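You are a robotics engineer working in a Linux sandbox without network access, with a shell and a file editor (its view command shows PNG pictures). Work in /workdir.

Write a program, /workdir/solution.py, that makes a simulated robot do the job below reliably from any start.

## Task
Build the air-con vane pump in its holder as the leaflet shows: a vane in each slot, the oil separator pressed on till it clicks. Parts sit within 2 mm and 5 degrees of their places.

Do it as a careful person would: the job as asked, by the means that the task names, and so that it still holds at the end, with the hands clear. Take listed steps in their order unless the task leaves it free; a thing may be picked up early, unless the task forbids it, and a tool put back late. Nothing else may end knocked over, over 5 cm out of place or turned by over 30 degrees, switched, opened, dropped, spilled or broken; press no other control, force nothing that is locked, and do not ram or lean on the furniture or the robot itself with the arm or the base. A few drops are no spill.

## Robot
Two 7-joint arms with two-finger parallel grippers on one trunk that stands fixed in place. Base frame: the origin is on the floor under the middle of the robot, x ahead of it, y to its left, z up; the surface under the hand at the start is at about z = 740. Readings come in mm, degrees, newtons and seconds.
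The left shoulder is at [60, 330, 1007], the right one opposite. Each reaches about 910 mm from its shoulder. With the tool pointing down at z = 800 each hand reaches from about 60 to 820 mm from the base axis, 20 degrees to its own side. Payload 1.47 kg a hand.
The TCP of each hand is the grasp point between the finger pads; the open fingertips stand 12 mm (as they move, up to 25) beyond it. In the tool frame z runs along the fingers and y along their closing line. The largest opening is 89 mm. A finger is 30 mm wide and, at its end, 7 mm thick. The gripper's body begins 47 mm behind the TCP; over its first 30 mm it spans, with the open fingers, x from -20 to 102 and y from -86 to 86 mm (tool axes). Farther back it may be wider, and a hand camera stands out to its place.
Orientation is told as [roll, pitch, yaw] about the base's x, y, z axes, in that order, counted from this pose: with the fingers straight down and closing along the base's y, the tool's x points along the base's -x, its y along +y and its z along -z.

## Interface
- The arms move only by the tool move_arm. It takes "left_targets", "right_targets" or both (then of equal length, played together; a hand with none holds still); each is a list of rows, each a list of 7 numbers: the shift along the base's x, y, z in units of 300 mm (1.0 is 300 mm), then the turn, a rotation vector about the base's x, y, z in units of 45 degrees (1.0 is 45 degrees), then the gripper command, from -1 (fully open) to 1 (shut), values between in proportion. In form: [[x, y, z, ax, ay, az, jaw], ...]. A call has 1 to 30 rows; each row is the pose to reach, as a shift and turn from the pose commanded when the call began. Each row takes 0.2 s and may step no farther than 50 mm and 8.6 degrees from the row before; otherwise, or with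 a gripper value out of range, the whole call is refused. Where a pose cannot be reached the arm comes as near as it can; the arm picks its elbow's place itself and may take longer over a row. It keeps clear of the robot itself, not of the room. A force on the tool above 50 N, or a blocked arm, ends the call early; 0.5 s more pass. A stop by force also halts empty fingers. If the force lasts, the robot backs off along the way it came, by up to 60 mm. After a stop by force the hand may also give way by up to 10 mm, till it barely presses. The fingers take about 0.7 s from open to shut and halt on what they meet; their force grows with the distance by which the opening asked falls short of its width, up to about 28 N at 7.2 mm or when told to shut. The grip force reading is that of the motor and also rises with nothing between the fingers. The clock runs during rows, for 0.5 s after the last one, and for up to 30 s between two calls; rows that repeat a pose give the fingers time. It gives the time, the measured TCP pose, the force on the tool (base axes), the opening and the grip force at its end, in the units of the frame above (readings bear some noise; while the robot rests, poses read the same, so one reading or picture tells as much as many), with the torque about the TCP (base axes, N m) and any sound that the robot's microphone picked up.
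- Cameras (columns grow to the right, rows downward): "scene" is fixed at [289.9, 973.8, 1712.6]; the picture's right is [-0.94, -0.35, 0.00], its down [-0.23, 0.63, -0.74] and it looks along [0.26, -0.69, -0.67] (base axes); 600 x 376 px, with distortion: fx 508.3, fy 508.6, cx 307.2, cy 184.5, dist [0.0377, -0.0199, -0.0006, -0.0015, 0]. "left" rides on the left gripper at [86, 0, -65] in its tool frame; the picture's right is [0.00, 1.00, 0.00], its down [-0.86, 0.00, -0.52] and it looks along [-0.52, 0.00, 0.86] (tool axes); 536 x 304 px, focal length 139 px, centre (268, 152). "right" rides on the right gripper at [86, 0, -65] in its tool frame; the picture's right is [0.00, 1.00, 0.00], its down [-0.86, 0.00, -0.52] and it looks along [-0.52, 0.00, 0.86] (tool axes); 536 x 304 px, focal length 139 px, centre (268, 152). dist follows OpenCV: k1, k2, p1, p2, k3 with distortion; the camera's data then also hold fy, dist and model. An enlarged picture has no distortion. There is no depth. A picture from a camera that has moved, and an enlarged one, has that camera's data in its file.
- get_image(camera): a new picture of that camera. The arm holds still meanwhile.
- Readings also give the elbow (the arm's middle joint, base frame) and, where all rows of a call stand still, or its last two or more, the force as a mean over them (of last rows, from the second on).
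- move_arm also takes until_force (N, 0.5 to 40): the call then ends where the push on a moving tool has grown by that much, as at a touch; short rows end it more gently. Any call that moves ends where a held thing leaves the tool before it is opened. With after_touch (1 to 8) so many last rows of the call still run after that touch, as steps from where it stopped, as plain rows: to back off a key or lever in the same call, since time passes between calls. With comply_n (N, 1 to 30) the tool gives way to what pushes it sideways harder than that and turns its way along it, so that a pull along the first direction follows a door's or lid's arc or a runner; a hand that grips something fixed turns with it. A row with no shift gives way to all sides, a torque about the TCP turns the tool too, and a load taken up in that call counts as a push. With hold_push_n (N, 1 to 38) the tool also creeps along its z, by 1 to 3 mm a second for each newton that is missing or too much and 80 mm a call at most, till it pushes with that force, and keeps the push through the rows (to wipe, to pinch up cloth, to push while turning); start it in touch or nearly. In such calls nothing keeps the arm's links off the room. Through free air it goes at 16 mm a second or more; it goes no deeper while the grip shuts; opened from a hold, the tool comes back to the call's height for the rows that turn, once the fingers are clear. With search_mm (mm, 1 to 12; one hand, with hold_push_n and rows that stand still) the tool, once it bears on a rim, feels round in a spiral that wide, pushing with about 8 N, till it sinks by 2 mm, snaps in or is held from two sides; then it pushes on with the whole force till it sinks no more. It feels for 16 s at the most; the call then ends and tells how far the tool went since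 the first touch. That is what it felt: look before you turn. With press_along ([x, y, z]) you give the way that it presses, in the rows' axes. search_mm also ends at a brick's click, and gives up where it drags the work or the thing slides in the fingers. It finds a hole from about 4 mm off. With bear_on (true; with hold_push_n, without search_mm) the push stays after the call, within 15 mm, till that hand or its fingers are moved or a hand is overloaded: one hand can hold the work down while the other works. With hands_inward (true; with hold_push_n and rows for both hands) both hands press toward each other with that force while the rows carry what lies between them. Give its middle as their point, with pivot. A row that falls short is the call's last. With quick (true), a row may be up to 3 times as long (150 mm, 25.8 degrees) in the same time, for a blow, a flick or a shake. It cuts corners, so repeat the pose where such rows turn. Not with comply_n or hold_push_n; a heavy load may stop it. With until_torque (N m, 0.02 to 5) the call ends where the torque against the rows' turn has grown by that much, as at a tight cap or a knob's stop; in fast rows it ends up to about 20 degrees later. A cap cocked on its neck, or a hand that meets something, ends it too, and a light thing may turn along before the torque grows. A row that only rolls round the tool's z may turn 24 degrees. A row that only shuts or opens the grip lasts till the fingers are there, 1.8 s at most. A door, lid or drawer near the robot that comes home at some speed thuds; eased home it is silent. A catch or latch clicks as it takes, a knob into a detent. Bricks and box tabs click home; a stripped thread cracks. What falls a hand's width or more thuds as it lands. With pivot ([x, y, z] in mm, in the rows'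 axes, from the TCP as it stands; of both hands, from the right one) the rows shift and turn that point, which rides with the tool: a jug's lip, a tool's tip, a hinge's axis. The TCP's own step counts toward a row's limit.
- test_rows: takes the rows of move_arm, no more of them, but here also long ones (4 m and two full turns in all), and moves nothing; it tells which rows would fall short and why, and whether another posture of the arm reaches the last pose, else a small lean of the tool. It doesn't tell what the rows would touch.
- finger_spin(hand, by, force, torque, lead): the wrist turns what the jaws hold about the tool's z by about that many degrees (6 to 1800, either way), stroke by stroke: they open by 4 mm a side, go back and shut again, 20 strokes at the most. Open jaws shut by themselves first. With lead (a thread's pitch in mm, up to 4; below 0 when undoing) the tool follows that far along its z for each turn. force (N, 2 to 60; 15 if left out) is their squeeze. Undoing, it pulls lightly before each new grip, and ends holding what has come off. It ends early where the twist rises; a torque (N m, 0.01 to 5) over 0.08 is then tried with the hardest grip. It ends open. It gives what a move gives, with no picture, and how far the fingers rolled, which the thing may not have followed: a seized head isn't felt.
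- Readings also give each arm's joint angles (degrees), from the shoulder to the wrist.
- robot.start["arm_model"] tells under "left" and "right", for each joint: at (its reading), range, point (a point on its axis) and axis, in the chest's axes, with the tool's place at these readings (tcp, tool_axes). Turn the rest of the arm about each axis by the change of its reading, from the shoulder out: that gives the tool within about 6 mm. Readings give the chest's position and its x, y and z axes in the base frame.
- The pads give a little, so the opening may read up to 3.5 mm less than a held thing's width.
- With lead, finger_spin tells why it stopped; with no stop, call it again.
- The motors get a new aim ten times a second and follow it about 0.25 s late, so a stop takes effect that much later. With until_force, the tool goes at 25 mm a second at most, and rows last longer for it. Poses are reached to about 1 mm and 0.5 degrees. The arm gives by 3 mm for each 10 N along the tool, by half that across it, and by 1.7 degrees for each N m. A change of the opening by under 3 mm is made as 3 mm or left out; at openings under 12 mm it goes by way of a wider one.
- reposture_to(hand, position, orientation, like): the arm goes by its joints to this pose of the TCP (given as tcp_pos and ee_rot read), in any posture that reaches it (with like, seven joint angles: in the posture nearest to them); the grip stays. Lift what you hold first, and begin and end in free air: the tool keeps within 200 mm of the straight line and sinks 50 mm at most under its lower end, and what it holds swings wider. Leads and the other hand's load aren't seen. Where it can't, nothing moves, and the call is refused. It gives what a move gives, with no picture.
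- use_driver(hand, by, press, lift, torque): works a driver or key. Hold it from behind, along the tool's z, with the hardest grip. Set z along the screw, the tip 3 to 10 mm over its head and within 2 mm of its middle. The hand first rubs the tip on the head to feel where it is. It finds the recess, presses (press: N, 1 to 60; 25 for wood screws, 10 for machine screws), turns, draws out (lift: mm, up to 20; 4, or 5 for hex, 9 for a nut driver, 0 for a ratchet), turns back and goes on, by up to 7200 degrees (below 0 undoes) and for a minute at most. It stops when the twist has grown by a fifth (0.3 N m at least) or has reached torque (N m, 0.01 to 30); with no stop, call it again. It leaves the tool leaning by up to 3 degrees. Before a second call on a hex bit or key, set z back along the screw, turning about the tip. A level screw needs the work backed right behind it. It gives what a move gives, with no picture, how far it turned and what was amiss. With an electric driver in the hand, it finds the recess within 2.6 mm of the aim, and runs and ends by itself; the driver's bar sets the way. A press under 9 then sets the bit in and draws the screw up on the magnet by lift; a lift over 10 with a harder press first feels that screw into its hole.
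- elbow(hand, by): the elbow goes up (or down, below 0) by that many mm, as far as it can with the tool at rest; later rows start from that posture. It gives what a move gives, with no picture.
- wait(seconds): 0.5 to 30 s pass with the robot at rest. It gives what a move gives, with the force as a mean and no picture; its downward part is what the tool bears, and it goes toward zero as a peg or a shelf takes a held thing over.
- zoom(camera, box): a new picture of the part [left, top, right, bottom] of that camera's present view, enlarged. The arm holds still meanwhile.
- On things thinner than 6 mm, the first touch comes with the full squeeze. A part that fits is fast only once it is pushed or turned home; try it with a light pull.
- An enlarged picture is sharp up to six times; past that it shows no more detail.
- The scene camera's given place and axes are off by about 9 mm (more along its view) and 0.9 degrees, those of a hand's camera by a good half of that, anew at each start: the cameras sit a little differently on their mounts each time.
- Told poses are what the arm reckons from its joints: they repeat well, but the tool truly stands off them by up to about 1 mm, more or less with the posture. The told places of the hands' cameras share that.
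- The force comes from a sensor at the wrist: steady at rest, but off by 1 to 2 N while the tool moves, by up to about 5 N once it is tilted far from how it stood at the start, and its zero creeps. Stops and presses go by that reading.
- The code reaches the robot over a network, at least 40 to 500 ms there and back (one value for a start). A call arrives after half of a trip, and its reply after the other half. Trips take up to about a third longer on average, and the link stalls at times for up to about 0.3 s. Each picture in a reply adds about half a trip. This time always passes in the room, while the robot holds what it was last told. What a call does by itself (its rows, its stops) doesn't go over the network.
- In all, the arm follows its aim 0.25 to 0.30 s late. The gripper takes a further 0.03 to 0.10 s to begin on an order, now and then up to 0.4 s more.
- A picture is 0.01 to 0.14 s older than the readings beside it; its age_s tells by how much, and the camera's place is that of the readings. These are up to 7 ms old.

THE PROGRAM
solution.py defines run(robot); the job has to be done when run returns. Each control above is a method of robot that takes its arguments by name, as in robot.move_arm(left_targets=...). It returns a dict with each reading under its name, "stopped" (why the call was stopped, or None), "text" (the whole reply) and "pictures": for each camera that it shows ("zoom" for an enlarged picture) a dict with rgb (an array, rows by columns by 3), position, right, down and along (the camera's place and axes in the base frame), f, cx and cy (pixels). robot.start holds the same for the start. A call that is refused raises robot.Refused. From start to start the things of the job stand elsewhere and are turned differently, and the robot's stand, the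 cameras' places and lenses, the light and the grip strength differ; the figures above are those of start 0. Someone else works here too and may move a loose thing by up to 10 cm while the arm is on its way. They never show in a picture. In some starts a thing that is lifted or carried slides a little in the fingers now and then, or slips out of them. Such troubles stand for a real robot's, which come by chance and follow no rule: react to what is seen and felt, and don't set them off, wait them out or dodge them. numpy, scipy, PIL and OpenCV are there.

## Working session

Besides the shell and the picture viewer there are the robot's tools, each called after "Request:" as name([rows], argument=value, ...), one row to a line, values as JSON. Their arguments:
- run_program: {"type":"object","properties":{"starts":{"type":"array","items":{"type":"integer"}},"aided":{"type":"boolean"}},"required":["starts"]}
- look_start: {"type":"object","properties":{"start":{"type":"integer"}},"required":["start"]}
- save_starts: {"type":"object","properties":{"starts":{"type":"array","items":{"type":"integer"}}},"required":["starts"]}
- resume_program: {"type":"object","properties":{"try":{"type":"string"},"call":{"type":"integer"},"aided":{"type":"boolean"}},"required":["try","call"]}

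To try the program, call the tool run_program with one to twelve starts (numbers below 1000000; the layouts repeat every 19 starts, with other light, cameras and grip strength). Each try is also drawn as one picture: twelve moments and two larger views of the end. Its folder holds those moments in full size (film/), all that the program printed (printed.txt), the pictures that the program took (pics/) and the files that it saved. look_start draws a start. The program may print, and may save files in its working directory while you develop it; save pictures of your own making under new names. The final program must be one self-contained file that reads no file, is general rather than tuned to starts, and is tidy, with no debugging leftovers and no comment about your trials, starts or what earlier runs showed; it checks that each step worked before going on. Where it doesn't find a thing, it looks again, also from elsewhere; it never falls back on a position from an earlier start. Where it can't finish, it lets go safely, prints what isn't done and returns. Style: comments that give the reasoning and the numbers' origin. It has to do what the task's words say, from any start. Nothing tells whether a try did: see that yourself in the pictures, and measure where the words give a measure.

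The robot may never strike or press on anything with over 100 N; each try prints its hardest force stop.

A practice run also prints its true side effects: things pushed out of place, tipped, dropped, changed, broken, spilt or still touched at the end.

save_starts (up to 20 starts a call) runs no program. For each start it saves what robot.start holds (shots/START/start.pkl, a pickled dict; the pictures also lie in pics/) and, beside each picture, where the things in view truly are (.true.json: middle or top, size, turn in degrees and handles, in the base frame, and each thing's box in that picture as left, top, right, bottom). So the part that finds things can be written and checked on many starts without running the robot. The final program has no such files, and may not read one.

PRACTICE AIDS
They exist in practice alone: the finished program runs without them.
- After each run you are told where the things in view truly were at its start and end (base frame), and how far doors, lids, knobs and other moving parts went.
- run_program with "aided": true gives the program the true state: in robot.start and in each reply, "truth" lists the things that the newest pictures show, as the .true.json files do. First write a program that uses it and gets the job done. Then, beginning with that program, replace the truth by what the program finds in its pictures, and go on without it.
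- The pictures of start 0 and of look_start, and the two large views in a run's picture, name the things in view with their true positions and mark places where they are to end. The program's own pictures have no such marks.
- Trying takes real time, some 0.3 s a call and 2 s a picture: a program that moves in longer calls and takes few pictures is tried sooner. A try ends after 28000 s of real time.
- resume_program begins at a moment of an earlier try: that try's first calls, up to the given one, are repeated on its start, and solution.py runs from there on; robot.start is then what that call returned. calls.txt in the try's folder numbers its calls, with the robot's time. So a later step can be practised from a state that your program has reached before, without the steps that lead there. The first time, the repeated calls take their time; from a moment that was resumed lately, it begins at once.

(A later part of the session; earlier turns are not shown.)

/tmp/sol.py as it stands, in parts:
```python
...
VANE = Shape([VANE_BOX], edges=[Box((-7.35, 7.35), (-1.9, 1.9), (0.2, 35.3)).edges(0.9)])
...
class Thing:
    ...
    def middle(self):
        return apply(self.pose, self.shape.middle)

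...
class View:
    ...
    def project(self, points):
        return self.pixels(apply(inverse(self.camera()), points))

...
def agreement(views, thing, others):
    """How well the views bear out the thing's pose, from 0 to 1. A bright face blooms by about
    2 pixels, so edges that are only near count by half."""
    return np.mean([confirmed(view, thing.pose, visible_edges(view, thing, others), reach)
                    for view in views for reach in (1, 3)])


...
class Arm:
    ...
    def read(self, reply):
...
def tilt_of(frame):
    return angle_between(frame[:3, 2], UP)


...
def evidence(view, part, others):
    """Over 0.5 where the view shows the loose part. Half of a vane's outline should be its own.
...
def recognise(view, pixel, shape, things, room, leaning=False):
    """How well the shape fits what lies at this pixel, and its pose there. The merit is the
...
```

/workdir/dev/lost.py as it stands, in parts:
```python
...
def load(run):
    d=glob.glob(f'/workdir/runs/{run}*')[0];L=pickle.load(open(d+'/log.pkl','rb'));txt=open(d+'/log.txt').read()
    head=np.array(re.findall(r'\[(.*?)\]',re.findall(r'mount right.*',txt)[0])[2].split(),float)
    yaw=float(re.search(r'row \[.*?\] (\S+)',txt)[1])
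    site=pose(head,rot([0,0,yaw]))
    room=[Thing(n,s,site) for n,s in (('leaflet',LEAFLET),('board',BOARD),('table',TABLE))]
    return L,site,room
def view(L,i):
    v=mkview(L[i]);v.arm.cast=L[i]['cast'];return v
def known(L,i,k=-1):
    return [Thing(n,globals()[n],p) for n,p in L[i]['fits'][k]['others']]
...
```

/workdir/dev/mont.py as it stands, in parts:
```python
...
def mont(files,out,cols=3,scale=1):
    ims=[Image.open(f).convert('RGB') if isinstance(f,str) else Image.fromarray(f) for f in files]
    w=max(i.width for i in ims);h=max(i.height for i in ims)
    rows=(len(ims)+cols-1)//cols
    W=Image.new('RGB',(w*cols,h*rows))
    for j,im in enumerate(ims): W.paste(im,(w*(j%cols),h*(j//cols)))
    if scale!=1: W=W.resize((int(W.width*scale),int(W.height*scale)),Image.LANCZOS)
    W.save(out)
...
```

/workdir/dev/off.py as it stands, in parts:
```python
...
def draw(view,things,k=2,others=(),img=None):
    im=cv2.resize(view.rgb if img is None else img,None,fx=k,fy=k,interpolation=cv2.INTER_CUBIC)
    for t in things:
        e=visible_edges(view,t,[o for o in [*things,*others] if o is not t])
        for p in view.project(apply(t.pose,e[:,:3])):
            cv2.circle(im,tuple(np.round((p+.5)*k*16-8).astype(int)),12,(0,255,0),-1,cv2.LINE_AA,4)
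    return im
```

View /workdir/dev/a.png

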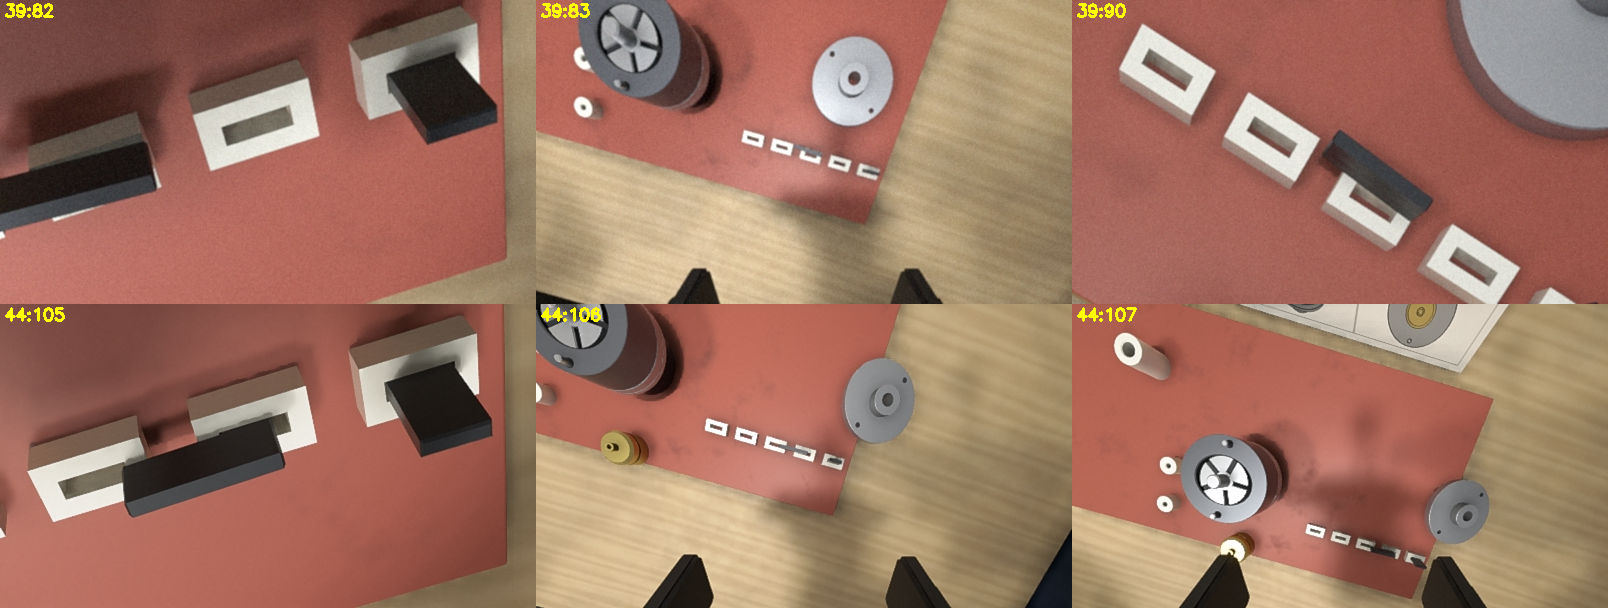

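```bash
cd /workdir && cat > dev/t132.py <<'EOF'
exec(open('/workdir/dev/lost.py').read().split("if __name__")[0])
ims=[]
def tr(run,i,ki,pts,shape=VANE):
    L,site,room=load(run);v=view(L,i);things=known(L,ki,0)
    for p in pts:
        m,f=recognise(v,v.project(np.array(p,float)),shape,things,room)
        if f is not None:
            t=Thing('',shape,f);print(run,i,p,round(m,2),t.middle(),round(tilt_of(f)),'agree',round(agreement([v],t,things),2),'ev',round(evidence(v,t,things),2))
    ims.append(draw(v,[Thing('',shape,f)] if f is not None else [],1,things))
tr('031_start139',90,90,[(547,-67,766),(547,-105,766),(547,-86,766)])
tr('031_start144',105,112,[(597,-136,766),(597,-174,766),(597,-155,766)])
tr('031_start139',114,114,[(776,209.7,780)])
L,site,room=load('031_start139')
ims+= [L[i]['pic']['rgb'] for i in (114,115,116)]
mont(ims,'/workdir/dev/a.png',3,1)
EOF
python3 dev/t132.py; grep "measure vane 4" runs/031_start139/log.txt | tail -18 | awk '{printf "%s ",$NF}'
```

```text
031_start139 90 (547, -67, 766) 0.19 [540.56 -68.47 779.64] 0 agree 0.59 ev 0.31
031_start139 90 (547, -105, 766) 0.01 [ 547.03 -117.06  769.44] 90 agree 0.45 ev 0.32
031_start139 90 (547, -86, 766) 0.64 [554.73 -82.28 759.89] 90 agree 0.65 ev 0.65
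031_start144 105 (597, -155, 766) 0.94 [ 597.12 -159.32  769.91] 90 agree 0.94 ev 0.94
031_start139 114 (776, 209.7, 780) 0.52 [805.44 217.35 742.01] 90 agree 0.6 ev 0.6
0.65 0.66 0.63 0.62 0.59 0.62 0.61 0.63 0.63 0.62 0.62 0.63 0.62 0.62 0.64 0.63 0.63 0.61 
```

View /workdir/dev/a.png

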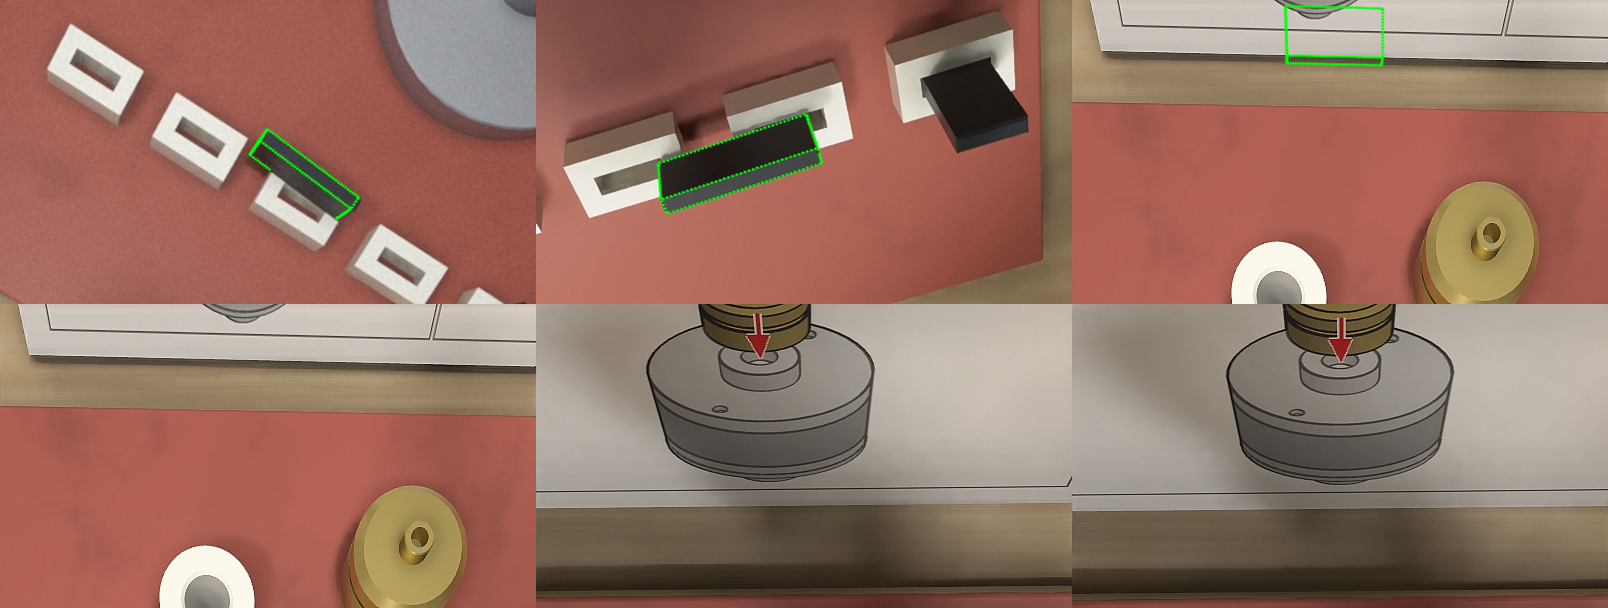

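```bash
cd /workdir && ls && wc -l src/*.py && cat dev/build.sh dev/ed.py && cat src/a_geometry.py
```

```text
__pycache__
dev
pics
runs
shots
solution.py
src
src_v1
src_v2
src_v3
src_v4
src_v5
src_v6
start0
   365 src/a_geometry.py
   273 src/b_vision.py
   270 src/c_arm.py
   211 src/d_find.py
   313 src/e_plan.py
   363 src/f_bench.py
   538 src/g_job.py
  2333 total
#!/bin/sh
# dev/build.sh [extra files...]: concatenates the sources into solution.py
cd /workdir && cat src/*.py "$@" > solution.py && python3 -m py_compile solution.py
def sub(f,a,b,n=1):
    f='/workdir/'+f; s=open(f).read(); assert a in s,(f,a); open(f,'w').write(s.replace(a,b,n))
def between(f,a,b,new):
    f='/workdir/'+f; s=open(f).read(); i=s.index(a); j=s.index(b,i) if b else len(s); open(f,'w').write(s[:i]+new+s[j:])
A,B,C,D,P,F,G=['src/'+n+'.py' for n in 'a_geometry b_vision c_arm d_find e_plan f_bench g_job'.split()]
"""Builds the air-con vane pump in its holder, in the order of the leaflet:
two dowel pins, cylinder, rotor, five vanes, rear plate, oil separator.

Every part goes through the same cycle: find it, measure its pose by fitting the edges of its
model to enlarged pictures of a hand camera, choose a hand and a grasp that suit both its present
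and its final place, measure it again in the fingers, feel it home, and look whether it sits.

Lengths are in mm, angles in degrees, forces in N. A pose is a 4 x 4 matrix. The sizes of the
parts, the board and the gripper were measured in rectified pictures of the hand cameras.
"""
import itertools
import re

import cv2
import numpy as np
from scipy import ndimage
from scipy.spatial.transform import Rotation

UP = np.array([0.0, 0.0, 1.0])
TABLE_HEIGHT = 740.0


class Trouble(Exception):
    """A step didn't work; the caller may try it another way."""


class Lost(Trouble):
    """The part isn't where it was thought to be."""


# ------------------------------------------------------------------------------------------------
# Poses
# ------------------------------------------------------------------------------------------------

def rot(vector):
    """Rotation matrix of a rotation vector."""
    return cv2.Rodrigues(np.radians(np.asarray(vector, float)))[0]


def rot_vector(matrix):
    return np.degrees(Rotation.from_matrix(matrix[:3, :3]).as_rotvec())


def pose(place=(0, 0, 0), axes=None):
    result = np.eye(4)
    result[:3, 3] = place
    if axes is not None:
        result[:3, :3] = axes
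    return result


def spun(angle):
    """Pose that is only turned about z."""
    return pose(axes=rot([0, 0, angle]))


def inverse(frame):
    return pose(-frame[:3, :3].T @ frame[:3, 3], frame[:3, :3].T)


def apply(frame, points):
    return np.asarray(points, float) @ frame[:3, :3].T + frame[:3, 3]


def shifted(frame, shift):
    return pose(frame[:3, 3] + shift, frame[:3, :3])


def raised(frame, height):
    return shifted(frame, height * UP)


def nudged(frame, change, about=(0, 0, 0)):
    """The frame shifted by change[:3] and turned by change[3:] about one of its own points."""
    pivot, axes = apply(frame, about), rot(change[3:6]) @ frame[:3, :3]
    return pose(pivot + change[:3] - axes @ about, axes)


def difference(goal, start):
    """The shift and the rotation vector that lead from one pose to another."""
    return np.r_[goal[:3, 3] - start[:3, 3], rot_vector(goal @ inverse(start))]


def length(vector):
    return float(np.linalg.norm(vector))


def unit(vectors):
    vectors = np.asarray(vectors, float)
    return vectors / np.maximum(np.linalg.norm(vectors, axis=-1, keepdims=True), 1e-9)


def heading(angle):
    return np.array([np.cos(np.radians(angle)), np.sin(np.radians(angle)), 0.0])


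def bearing(vector):
    return float(np.degrees(np.arctan2(vector[1], vector[0])))


def angle_between(first, second):
    return float(np.degrees(np.arccos(np.clip(unit(first) @ unit(second), -1, 1))))


def swing(first, second):
    """Rotation vector of the shortest turn from one direction to another."""
    return unit(np.cross(first, second)) * angle_between(first, second)


def wrapped(angle, period=360.0):
    return (angle + period / 2) % period - period / 2


# ------------------------------------------------------------------------------------------------
# Models: solids (for what hides or touches what) and edges (for fitting to pictures)
# ------------------------------------------------------------------------------------------------

class Round:
    """Upright round or oval cylinder."""

    def __init__(self, radius, bottom, top, at=(0, 0), radius_y=None):
        self.radius, self.bottom, self.top, self.at = radius, bottom, top, np.array(at, float)
        self.radius_y = radius_y or radius

    def distance(self, points):
        x, y = points[..., 0] - self.at[0], points[..., 1] - self.at[1]
        across = np.hypot(x, y * (self.radius / self.radius_y)) - self.radius
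        along = np.maximum(self.bottom - points[..., 2], points[..., 2] - self.top)
        return np.where((across > 0) & (along > 0), np.hypot(across, along), np.maximum(across, along))

    def edges(self, step):
        return np.vstack([circle(self.radius, z, self.at, self.radius_y, step) for z in (self.bottom, self.top)])


class Box:
    def __init__(self, x, y, z, frame=None):
        self.low, self.high = np.sort(np.array([x, y, z], float), axis=1).T
        self.frame = np.eye(4) if frame is None else frame

    def distance(self, points):
        local = apply(inverse(self.frame), points)
        out = np.maximum(self.low - local, local - self.high)
        return np.linalg.norm(np.maximum(out, 0), axis=-1) + np.minimum(out.max(axis=-1), 0)

    def corners(self):
        return apply(self.frame, list(itertools.product(*zip(self.low, self.high))))

    def edges(self, step):
        corners = self.corners()
        return np.vstack([segment(corners[i], corners[i | bit], step)
                          for i in range(8) for bit in (1, 2, 4) if not i & bit])


def circle(radius, z, at=(0, 0), radius_y=None, step=1.6):
    """Samples of a level edge: rows of a point and the edge's direction there."""
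    radius_y = radius_y or radius
    t = np.linspace(0, 2 * np.pi, max(20, int(2 * np.pi * radius / step)), endpoint=False)
    points = np.c_[at[0] + radius * np.cos(t), at[1] + radius_y * np.sin(t), np.full(len(t), z)]
    return np.c_[points, unit(np.c_[-radius * np.sin(t), radius_y * np.cos(t), 0 * t])]


def segment(start, end, step=1.2):
    start, end = np.array(start, float), np.array(end, float)
    count = max(3, int(length(end - start) / step))
    points = start + np.outer((np.arange(count) + 0.5) / count, end - start)
    return np.c_[points, np.tile(unit(end - start), (count, 1))]


def moved_edges(frame, edges):
    return np.c_[apply(frame, edges[:, :3]), edges[:, 3:] @ frame[:3, :3].T]


class Shape:
    """A rigid thing. `marks` are the edges that tell its turn about z, which repeats every
    `period` degrees; the outline of each of the `walls` depends on where it is seen from."""

    def __init__(self, solids, hollows=(), edges=(), marks=(), walls=(), period=None):
        self.solids, self.hollows, self.walls, self.period = solids, hollows, walls, period
        self.plain = np.vstack([np.empty((0, 6)), *edges])
        self.marks = np.vstack([np.empty((0, 6)), *marks])
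        self.points = np.vstack([self.plain, self.marks])[:, :3]
        self.hull = np.vstack([solid.edges(200)[:, :3] if isinstance(solid, Round) else solid.corners() for solid in solids])
        self.middle = (self.points.min(axis=0) + self.points.max(axis=0)) / 2
        self.size = float(np.linalg.norm(self.points - self.middle, axis=1).max())

    def distance(self, points):
        result = np.min([solid.distance(points) for solid in self.solids], axis=0)
        for hollow in self.hollows:
            result = np.maximum(result, -hollow.distance(points))
        return result

    def edges(self, eye, kind="all"):
        if kind == "marks":
            return self.marks
        rows = [self.plain, self.marks] if kind == "all" else [self.plain]
        for wall in self.walls:
            to_eye = eye[:2] - wall.at
            if length(to_eye) > 2 * wall.radius:
                aside = np.degrees(np.arccos(wall.radius / length(to_eye)))
                for sign in (-1, 1):
                    foot = np.r_[wall.at, 0] + wall.radius * heading(bearing(to_eye) + sign * aside)
                    rows.append(segment(foot + (wall.bottom + 1) * UP, foot + (wall.top - 1) * UP))
        return np.vstack(rows)


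# The pump's frame lies in the middle of the front head's top face. Its x runs through the two
# pin holes, away from the robot. Each part's own frame lies in the middle of its underside.
BOARD_Z, TABLE_Z = -46.0, -58.0
BOARD_X, BOARD_Y = (-120.0, 180.0), (-275.0, 275.0)
PIN_HOLES = [(38.0, 0.0), (-38.0, 0.0)]
PIN_CUPS = [(-15.0, 115.0), (-70.0, 115.0)]
VANE_BLOCKS = [(-50.0, -100.0 - 38.0 * k) for k in range(5)]
SPARE_STAND = (105.0, 150.0)
SLOT_ANGLES = [72.0 * k for k in range(5)]


def countersunk(radius, z, at=(0, 0), chamfer=0.9):
    return np.vstack([circle(radius + chamfer, z, at), circle(radius, z - chamfer, at)])


def rotor_marks():
    """Each of the five slots is 4.5 wide, 5.7 at its chamfered mouth."""
    rows = []
    for angle, side in itertools.product(SLOT_ANGLES, (-1, 1)):
        slot = [segment([9.5, side * 2.85, 76], [24.5, side * 2.85, 76]),
                segment([9.5, side * 2.25, 75.4], [24.5, side * 2.25, 75.4]),
                segment([9.5, side * 2.25, 40], [24.5, side * 2.25, 40]),
                segment([24.9, side * 2.25, 41], [24.9, side * 2.25, 75], 3)]
        rows.append(moved_edges(spun(angle), np.vstack(slot)))
    return rows


HEAD = Shape(
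    [Round(46, -16, 0), Round(35, BOARD_Z, -16)],
    [Round(7.2, -50, 5)] + [Round(3.2, -9, 5, at) for at in PIN_HOLES],
    edges=[circle(46, -0.4), countersunk(7.2, 0)],
    marks=[countersunk(3.2, 0, at) for at in PIN_HOLES], period=180)
PIN = Shape(
    [Round(3, 0, 54)],
    edges=[circle(2.3, 54), circle(3, 53.2), circle(3, 0.8), circle(2.3, 0)], walls=[Round(3, 0, 54)])
CYLINDER = Shape(
    [Round(46, 0, 36)],
    [Round(25.6, -5, 41, radius_y=30.3)] + [Round(3.2, -5, 41, at) for at in PIN_HOLES],
    edges=[circle(45.7, 35.9), circle(46, 0.4, step=3)],
    marks=[circle(26.0, 36, radius_y=30.7)] + [countersunk(3.2, 36, at, 0.7) for at in PIN_HOLES],
    walls=[Round(46, 0, 36)], period=180)
ROTOR = Shape(
    [Round(7, 0, 94), Round(25, 40, 76)],
    [Box((9.4, 30), (-2.3, 2.3), (35, 80), spun(angle)) for angle in SLOT_ANGLES],
    edges=[circle(25, 76, step=1.2), circle(25, 40, step=2), circle(5.8, 94), circle(7, 92.8), circle(7, 1.2),
           circle(5.8, 0)],
    marks=rotor_marks(), walls=[Round(7, 0, 40), Round(25, 40, 76), Round(7, 76, 94)], period=72)
VANE_BOX = Box((-7.5, 7.5), (-2, 2), (0, 35.5))
VANE = Shape([VANE_BOX], edges=[Box((-7.35, 7.35), (-1.9, 1.9), (0.2, 35.3)).edges(0.9)])
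PLATE = Shape(
    [Round(46, 0, 12), Round(16, 12, 26)],
    [Round(7.2, -5, 31)] + [Round(3.2, -5, 31, at) for at in PIN_HOLES],
    edges=[circle(45.8, 11.8), circle(46, 0.4, step=3), circle(15.8, 25.9), circle(16, 12), circle(7.1, 26)],
    marks=[circle(3.0, 12, at) for at in PIN_HOLES], walls=[Round(46, 0, 12), Round(16, 12, 26)], period=180)
SEPARATOR = Shape(
    [Round(20, 0, 25), Round(17, 25, 28), Round(5, 28, 36)],
    [Round(16.2, -5, 14), Round(3, 30, 41)],
    edges=[circle(20, 0.3), circle(16.5, 0), circle(20, 25), circle(17, 28), circle(4.9, 35.9), circle(3, 36)],
    walls=[Round(20, 0, 25), Round(5, 28, 36)])
CUP = Shape([Round(11.5, 0, 16)], [Round(3.5, 0, 21)], edges=[circle(11.5, 16, step=1)])
BLOCK_BOX = Box((-13.1, 13.1), (-7.1, 7.1), (0, 10))
BLOCK = Shape([BLOCK_BOX], [Box((-8, 8), (-2.5, 2.5), (0, 15))], edges=[BLOCK_BOX.edges(1.2)])
ROW_BOXES = [Box((-13.1, 13.1), (-7.1, 7.1), (0, 10), pose([*spot, BOARD_Z]) @ spun(90)) for spot in VANE_BLOCKS]
ROW = Shape(ROW_BOXES, edges=[box.edges(2) for box in ROW_BOXES])
STAND = Shape([Round(15.5, 0, 40)], [Round(7.4, 0, 45)], edges=[circle(15.5, 40), circle(15.5, 0)])
BOARD_BOX = Box(BOARD_X, BOARD_Y, (TABLE_Z, BOARD_Z))
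BOARD = Shape([BOARD_BOX], edges=[BOARD_BOX.edges(6)])
# The leaflet leans back from just behind the board; its place is sure only to about 7 mm.
LEAFLET_BOX = Box((0, 60), (-215, 215), (0, 340), pose([206, 0, TABLE_Z], rot([0, 25, 0])))
LEAFLET = Shape([LEAFLET_BOX], edges=[LEAFLET_BOX.edges(15)])
# A partition stands along the table's right edge and goes on past the robot's shoulder.
PARTITION_BOX = Box((-1000, 500), (-1200, -570), (TABLE_Z, 1000))
PARTITION = Shape([PARTITION_BOX], edges=[PARTITION_BOX.edges(300)])
# The part of the table where loose things can lie.
TABLE_BOX = Box((-385, 420), (-520, 610), (TABLE_Z - 60, TABLE_Z))
TABLE = Shape([TABLE_BOX], edges=[TABLE_BOX.edges(200)])


class Thing:
    def __init__(self, name, shape, frame=None):
        self.name, self.shape, self.pose = name, shape, frame

    def middle(self):
        return apply(self.pose, self.shape.middle)

    def points(self):
        return apply(self.pose, self.shape.points)

    def distance(self, points):
        return self.shape.distance(apply(inverse(self.pose), points))


def turned_like(shape, frame, model):
    """Of the poses that the shape can't tell from this one, the nearest to the model."""
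    period = 180 if shape is VANE else shape.period or 0.01
    return frame @ spun(period * round(bearing(frame[:3, :3].T @ model[:3, 0]) / period))


def end_for_end(shape, frame):
    """A pin or vane is the same at both ends."""
    return frame @ pose(2 * shape.middle[2] * UP, rot([0, 180, 0]))


def first_hits(things, starts, direction):
    """Where rays from these points meet the first thing. Each step is as long as the free room.
    Rays that miss the table end just under its height."""
    points = np.array(starts, float)
    for _ in range(70):
        room = np.min([points[..., 2] - TABLE_HEIGHT + 3] + [thing.distance(points) for thing in things], axis=0)
        points += direction * np.where(room > 0.01, np.maximum(room, 1.5), room)[..., None]
    return points


def move_all(things, frame):
    """Moves the things as one body, till the first one has this pose."""
    move = frame @ inverse(things[0].pose)
    for thing in things:
        thing.pose = move @ thing.pose


# The gripper, in the tool frame.
WIDEST = 88.8


def fingertip(gap):
    """How far the fingertips stand beyond the TCP. They ride on links of 55 mm, which point
    straight ahead at an opening of 18 mm (found by touching the table)."""
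    return 25.2 - 55 + np.sqrt(55 ** 2 - ((gap - 18) / 2) ** 2)


def gripper_boxes(gap):
    tip, boxes = fingertip(gap), []
    for side in (-1, 1):
        for half_width, outer, back, front in ((15, 7, 40, 0), (8, 14, 40, 7), (15, 22, 56, 38),
                                               (9, 32, 70, 50), (9, 44, 100, 57)):
            boxes.append(Box((-half_width, half_width), (side * gap / 2, side * (gap / 2 + outer)),
                             (tip - back, tip - front)))
    body = Box((-34, 34), (-55, 55), (-160, -46))
    back_box = Box((-64, -34), (-25, 25), (-128, -78))
    wrist = Box((-48, 48), (-48, 48), (-290, -160))
    camera = Box((34, 115), (-22, 22), (-125, -54))
    return boxes + [body, back_box, wrist, camera]


def gripper(tool, gap):
    boxes = gripper_boxes(gap)
    outline = [np.c_[box.corners(), np.zeros((8, 3))] for box in boxes]
    outline += [boxes[0].edges(5), boxes[5].edges(5)]
    return Thing("gripper", Shape(boxes, edges=outline), tool)


def clearance(mover, things, enough=30.0):
    """Least distance between one thing and some others; from `enough` on it isn't told exactly."""
    least, own = enough, mover.points()
    low, high = own.min(axis=0) - enough, own.max(axis=0) + enough
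    for thing in things:
        hull = apply(thing.pose, thing.shape.hull)
        if (hull.min(axis=0) < high).all() and (hull.max(axis=0) > low).all():
            least = min(least, thing.distance(own).min(), mover.distance(thing.points()[::2]).min())
    return least
```

```bash
cd /workdir && cat src/d_find.py
```

```text
# ------------------------------------------------------------------------------------------------
# Recognising loose parts
# ------------------------------------------------------------------------------------------------

# The turns from upright in which each part can lie at rest. The separator can also lie on its
# nipple and shoulder.
RESTING = {PIN: [(90, 0, 0), (0, 0, 0)], CYLINDER: [(0, 0, 0)], ROTOR: [(0, 0, 0), (90, 0, 0)],
           VANE: [(90, 0, 0), (0, 90, 0), (0, 0, 0)], PLATE: [(0, 0, 0)],
           SEPARATOR: [(0, 0, 0), (90, 0, 0), (148, 0, 0)]}
SMALL = (PIN, VANE)


def tilt_of(frame):
    return angle_between(frame[:3, 2], UP)


def patches(mask, least):
    """The mask's connected patches of at least so many pixels, largest first."""
    labels, count = ndimage.label(cv2.morphologyEx(mask.astype(np.uint8), cv2.MORPH_OPEN, np.ones((2, 2))))
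    sizes = np.bincount(labels.ravel(), minlength=count + 1)[1:]
    return [labels == 1 + index for index in np.argsort(-sizes) if sizes[index] >= least]


def board_outline(views, height):
    """Middle, sorted side lengths and heading of the short side of the red board, or None."""
    points = []
    for view in views:
        for patch in patches(view.colours() == RED, 300)[:3]:
            points.append(view.on_level(np.argwhere(patch)[:, ::-1], height)[:, :2])
    if not points:
        return None
    points = np.vstack(points)
    points = points[np.linalg.norm(points - np.median(points, axis=0), axis=1) < 480]
    if not len(points):
        return None
    middle, sides, angle = cv2.minAreaRect(points.astype(np.float32))
    return np.r_[middle, height], np.sort(sides), wrapped(angle + 90 * (sides[0] > sides[1]), 180)


def laid_down(shape, axes, point, height):
    """Pose of a shape with these axes whose middle is over the point and which rests at that height."""
    place = point - axes @ shape.middle
    return pose([place[0], place[1], height - (shape.points @ axes[2]).min()], axes)


def resting_poses(things, shape, view, pixel):
    """The ways in which the shape could lie where the view shows something at this pixel."""
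    eye = view.camera()[:3, 3]
    behind = first_hits(things, eye, unit(view.on_level(pixel, 0) - eye))
    spot = view.on_level(pixel, behind[2] + (4 if shape in SMALL else 20))
    radius = 0.9 * shape.middle[2] if shape in SMALL else shape.solids[0].radius
    ring = np.array([heading(angle) for angle in range(0, 360, 15)])
    grounds = first_hits(things, spot + max(radius, 16) * ring + 20 * UP, -UP)[:, 2]
    levels = {round(level) for level in np.percentile(grounds, (15, 50, 85), method="nearest")}
    options = []
    for turn in RESTING[shape]:
        yaws = range(0, 180 if shape in SMALL else 360, 15) if any(turn) or shape is VANE else [0]
        options += [(rot([0, 0, yaw]) @ rot(turn), level) for yaw in yaws for level in levels]
    # A part may also lean on a step, which then lies between one and two radii from its low side.
    if shape in SMALL:
        for way, step, low in zip(ring, grounds - np.roll(grounds, 12), np.roll(grounds, 12)):
            if 3 < step < 1.2 * radius:
                lean = np.degrees(np.arcsin(step / (1.7 * radius)))
                options.append((rot([0, 0, bearing(way) + 90]) @ rot([90 - lean, 0, 0]), low))
    elif shape is not ROTOR and 3 < np.ptp(grounds):
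        step = min(np.ptp(grounds), BOARD_Z - TABLE_Z)
        uphill = unit((np.minimum(grounds, grounds.min() + step) - grounds.min()) @ ring)
        options.append((rot(np.degrees(np.arcsin(step / (1.35 * radius))) * np.cross(uphill, UP)), grounds.min()))
    # The top of a pin or vane that stands on the pump shows against the board beyond it.
    if shape in SMALL:
        sight = np.array([view.on_level(pixel, behind[2] + height) for height in range(30, 170, 8)])
        under = first_hits(things, sight, -UP)[:, 2]
        for level in {round(level) for level in under[sight[:, 2] - under < 2 * shape.middle[2]]} - levels:
            options += [(rot([0, 0, yaw]), level) for yaw in (range(0, 180, 15) if shape is VANE else [0])]
    frames = []
    for axes, level in options:
        frame = laid_down(shape, axes, spot, level)
        # Mostly the top faces stand out: the bright sides mirror the board.
        seen_at = (apply(frame, shape.middle)[2] + apply(frame, shape.points)[:, 2].max()) / 2
        frames.append(laid_down(shape, axes, view.on_level(pixel, seen_at), level))
    return frames


def landed(shape, frame, eye, things):
    """The frame, slid along the line of sight to where the shape first touches something."""
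    ray = unit(apply(frame, shape.middle) - eye)
    thing = Thing("", shape, shifted(frame, -70 * ray))
    for _ in range(12):
        room = clearance(thing, things)
        if room < 0.5:
            break
        thing.pose = shifted(thing.pose, (room + 0.5) * ray)
    return thing.pose


def leaning_poses(things, ground, shape, view, pixel):
    """Against the pump, a holder or the leaflet, a large part can lean in any way."""
    eye, frames = view.camera()[:3, 3], []
    point = first_hits(things + ground, eye, unit(view.on_level(pixel, 0) - eye))
    for tilt in range(0, 181 if shape in (ROTOR, SEPARATOR) else 61, 15):
        for way in np.linspace(0, 360, int(22 * np.sin(np.radians(tilt))) + 1, endpoint=False):
            axes = rot(tilt * heading(way))
            frames.append(landed(shape, pose(point - axes @ shape.middle, axes), eye, things + ground))
    return [landed(shape, frame, eye, things + ground) for _, frame in scan([view], shape, frames, shape.size, things, step=3.0)[:20]]


def right_way_round(views, frame, others):
    """The rotor's body fits either way round. Its shaft is 22 mm longer at the lower end."""
    def long_end(way):
        shares = []
        for view in views:
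            edges = visible_edges(view, Thing("", ROTOR, way), others)
            shares.append(confirmed(view, way, edges[edges[:, 2] < 20], 5))
        return np.mean(shares)

    flipped = frame @ pose([0, 0, 40 + 76], rot([180, 0, 0]))
    note("ends", long_end(frame), long_end(flipped))
    return flipped if long_end(flipped) > long_end(frame) + 0.15 else frame


def fit_loose(views, part, others, ground):
    """Fits a part that lies free, from its rough pose."""
    shape = part.shape
    part.pose = best_turn(views, shape, part.pose, others)
    part.pose = refine(views, [part], [4, 4, 2, 5, 5, 5], others, reaches=(10, 7, 5, 3, 2))[0]
    if shape is ROTOR and tilt_of(part.pose) > 45:
        part.pose = right_way_round(views, part.pose, others)
    # One picture tells height and tilt poorly. But nothing leans by only a few degrees on a flat
    # top, and the part has to bear on what is under it.
    upward = part.pose[2, :3]
    flats = [UP, unit(upward * [1, 1, 0])] if shape is not VANE else [*np.eye(3), *-np.eye(3)]
    flat = max(flats, key=lambda candidate: candidate @ upward)
    is_flat = angle_between(flat, upward) < (7 if shape in SMALL else 3.5)
    if is_flat:
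        part.pose = nudged(part.pose, np.r_[0, 0, 0, swing(part.pose[:3, :3] @ flat, UP)], shape.middle)
    points = part.points()[::3]
    afloat = (points[:, 2] - first_hits(others + ground, points + 2 * UP, -UP)[:, 2]).min()
    if abs(afloat) < 5:
        ray = part.middle() - views[0].camera()[:3, 3]
        part.pose = shifted(part.pose, -afloat * ray / ray[2])
    part.pose = best_turn(views, shape, part.pose, others)
    part.pose = refine(views, [part], [2, 2, 0.3, 0, 0, 3] if is_flat else [2, 2, 0.7, 2, 2, 2], others)[0]


def own_edges(view, part, others):
    """Samples of the part's edges: pixel, normal, length in the picture, and how clearly each shows.
    Rims and slots look much like a pin or a vane, so an edge doesn't count within 5 pixels of one
    that a known thing has."""
    edges, to_camera = visible_edges(view, part, others), inverse(view.camera())
    pixels, normals = edge_normals(view, to_camera @ part.pose, edges)
    shown = view.edge_strength(pixels, normals)
    for thing in others:
        known, across = edge_normals(view, to_camera @ thing.pose, visible_edges(view, thing, others, most=2000))
        between = pixels[:, None] - known
        shown *= ~((np.abs((between * across).sum(axis=2)) < 5) & (np.linalg.norm(between, axis=2) < 9)
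                   & (np.abs(normals @ across.T) > 0.9)).any(axis=1)
    lengths = np.linalg.norm(view.project(apply(part.pose, edges[:, :3] + edges[:, 3:])) - pixels, axis=1)
    return pixels, normals, lengths, shown


def evidence(view, part, others):
    """Over 0.5 where the view shows the loose part. Half of a vane's outline should be its own.
    A pin mirrors what it lies on, so its outline is less sharp than the gleam along its back: it
    needs less agreement, but both of its flanks."""
    share = agreement([view], part, others)
    if part.shape not in SMALL or not share:
        return share
    pixels, normals, lengths, shown = own_edges(view, part, others)
    if part.shape is VANE:
        return share * min(shown @ lengths / (0.55 * lengths.sum()), 1)
    foot, top = view.project(apply(part.pose, [0 * UP, 2 * PIN.middle]))
    aside = unit(top - foot)[::-1] * [1, -1]
    lengths *= np.abs(normals @ aside) > 0.7
    left = (pixels - foot) @ aside > 0
    flanks = [shown[side] @ lengths[side] / max(lengths[side].sum(), 0.25 * lengths.sum(), 1) for side in (left, ~left)]
    return share + 0.14 if min(flanks) > 0.57 else 0.0


def recognise(view, pixel, shape, things, room, leaning=False):
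    """How well the shape fits what lies at this pixel, and its pose there. The merit is the
    evidence of its edges, lessened as far as the colours disagree with its outline."""
    leaflet, *ground = room
    # A pin gives way to a large part, and may stand in its bore.
    firm = [thing for thing in things if shape in SMALL or thing.shape is not PIN]
    grey, hand = view.rgb.mean(axis=2), gripper(view.tool, view.gap)
    own = view.colours() == (BRASS if shape is SEPARATOR else GREY)
    if shape is VANE:
        own &= grey < np.median(grey)
    # The sides of a standing pin or vane mirror the board; only their small tops keep their colour.
    enough = 0.1 if shape in SMALL else 0.35
    free = ~view.outline([*things, hand, leaflet])
    if leaning:
        found = scan([view], shape, leaning_poses(firm, ground, shape, view, pixel), 8, things, step=2.0)
    else:
        found = scan([view], shape, resting_poses(things + ground, shape, view, pixel), 0.4 * shape.size + 6, things, step=2.0)
    best = 0.0, None
    trials = (Thing("", shape, frame) for _, frame in found)
    # A part neither floats nor reaches into another thing.
    for thing in itertools.islice((trial for trial in trials if -6 < clearance(trial, firm + ground) < 8), 5):
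        fit_loose([view], thing, things, ground)
        whole = view.outline([thing])
        covered = whole & ~view.outline([*things, hand], above=thing.middle()[2])
        if covered.sum() < 0.4 * whole.sum() + 1 or clearance(thing, firm) < -2.5 or clearance(thing, [leaflet]) < -10:
            continue
        around = ndimage.binary_dilation(covered, iterations=12) & ~ndimage.binary_dilation(covered, iterations=3) & free
        spill = (own & around).sum() / max(around.sum(), 1)
        merit = evidence(view, thing, things) * min(own[covered].mean() / enough, 1) * (1 - spill)
        best = max(best, (merit, thing.pose), key=lambda entry: entry[0])
    return best
```

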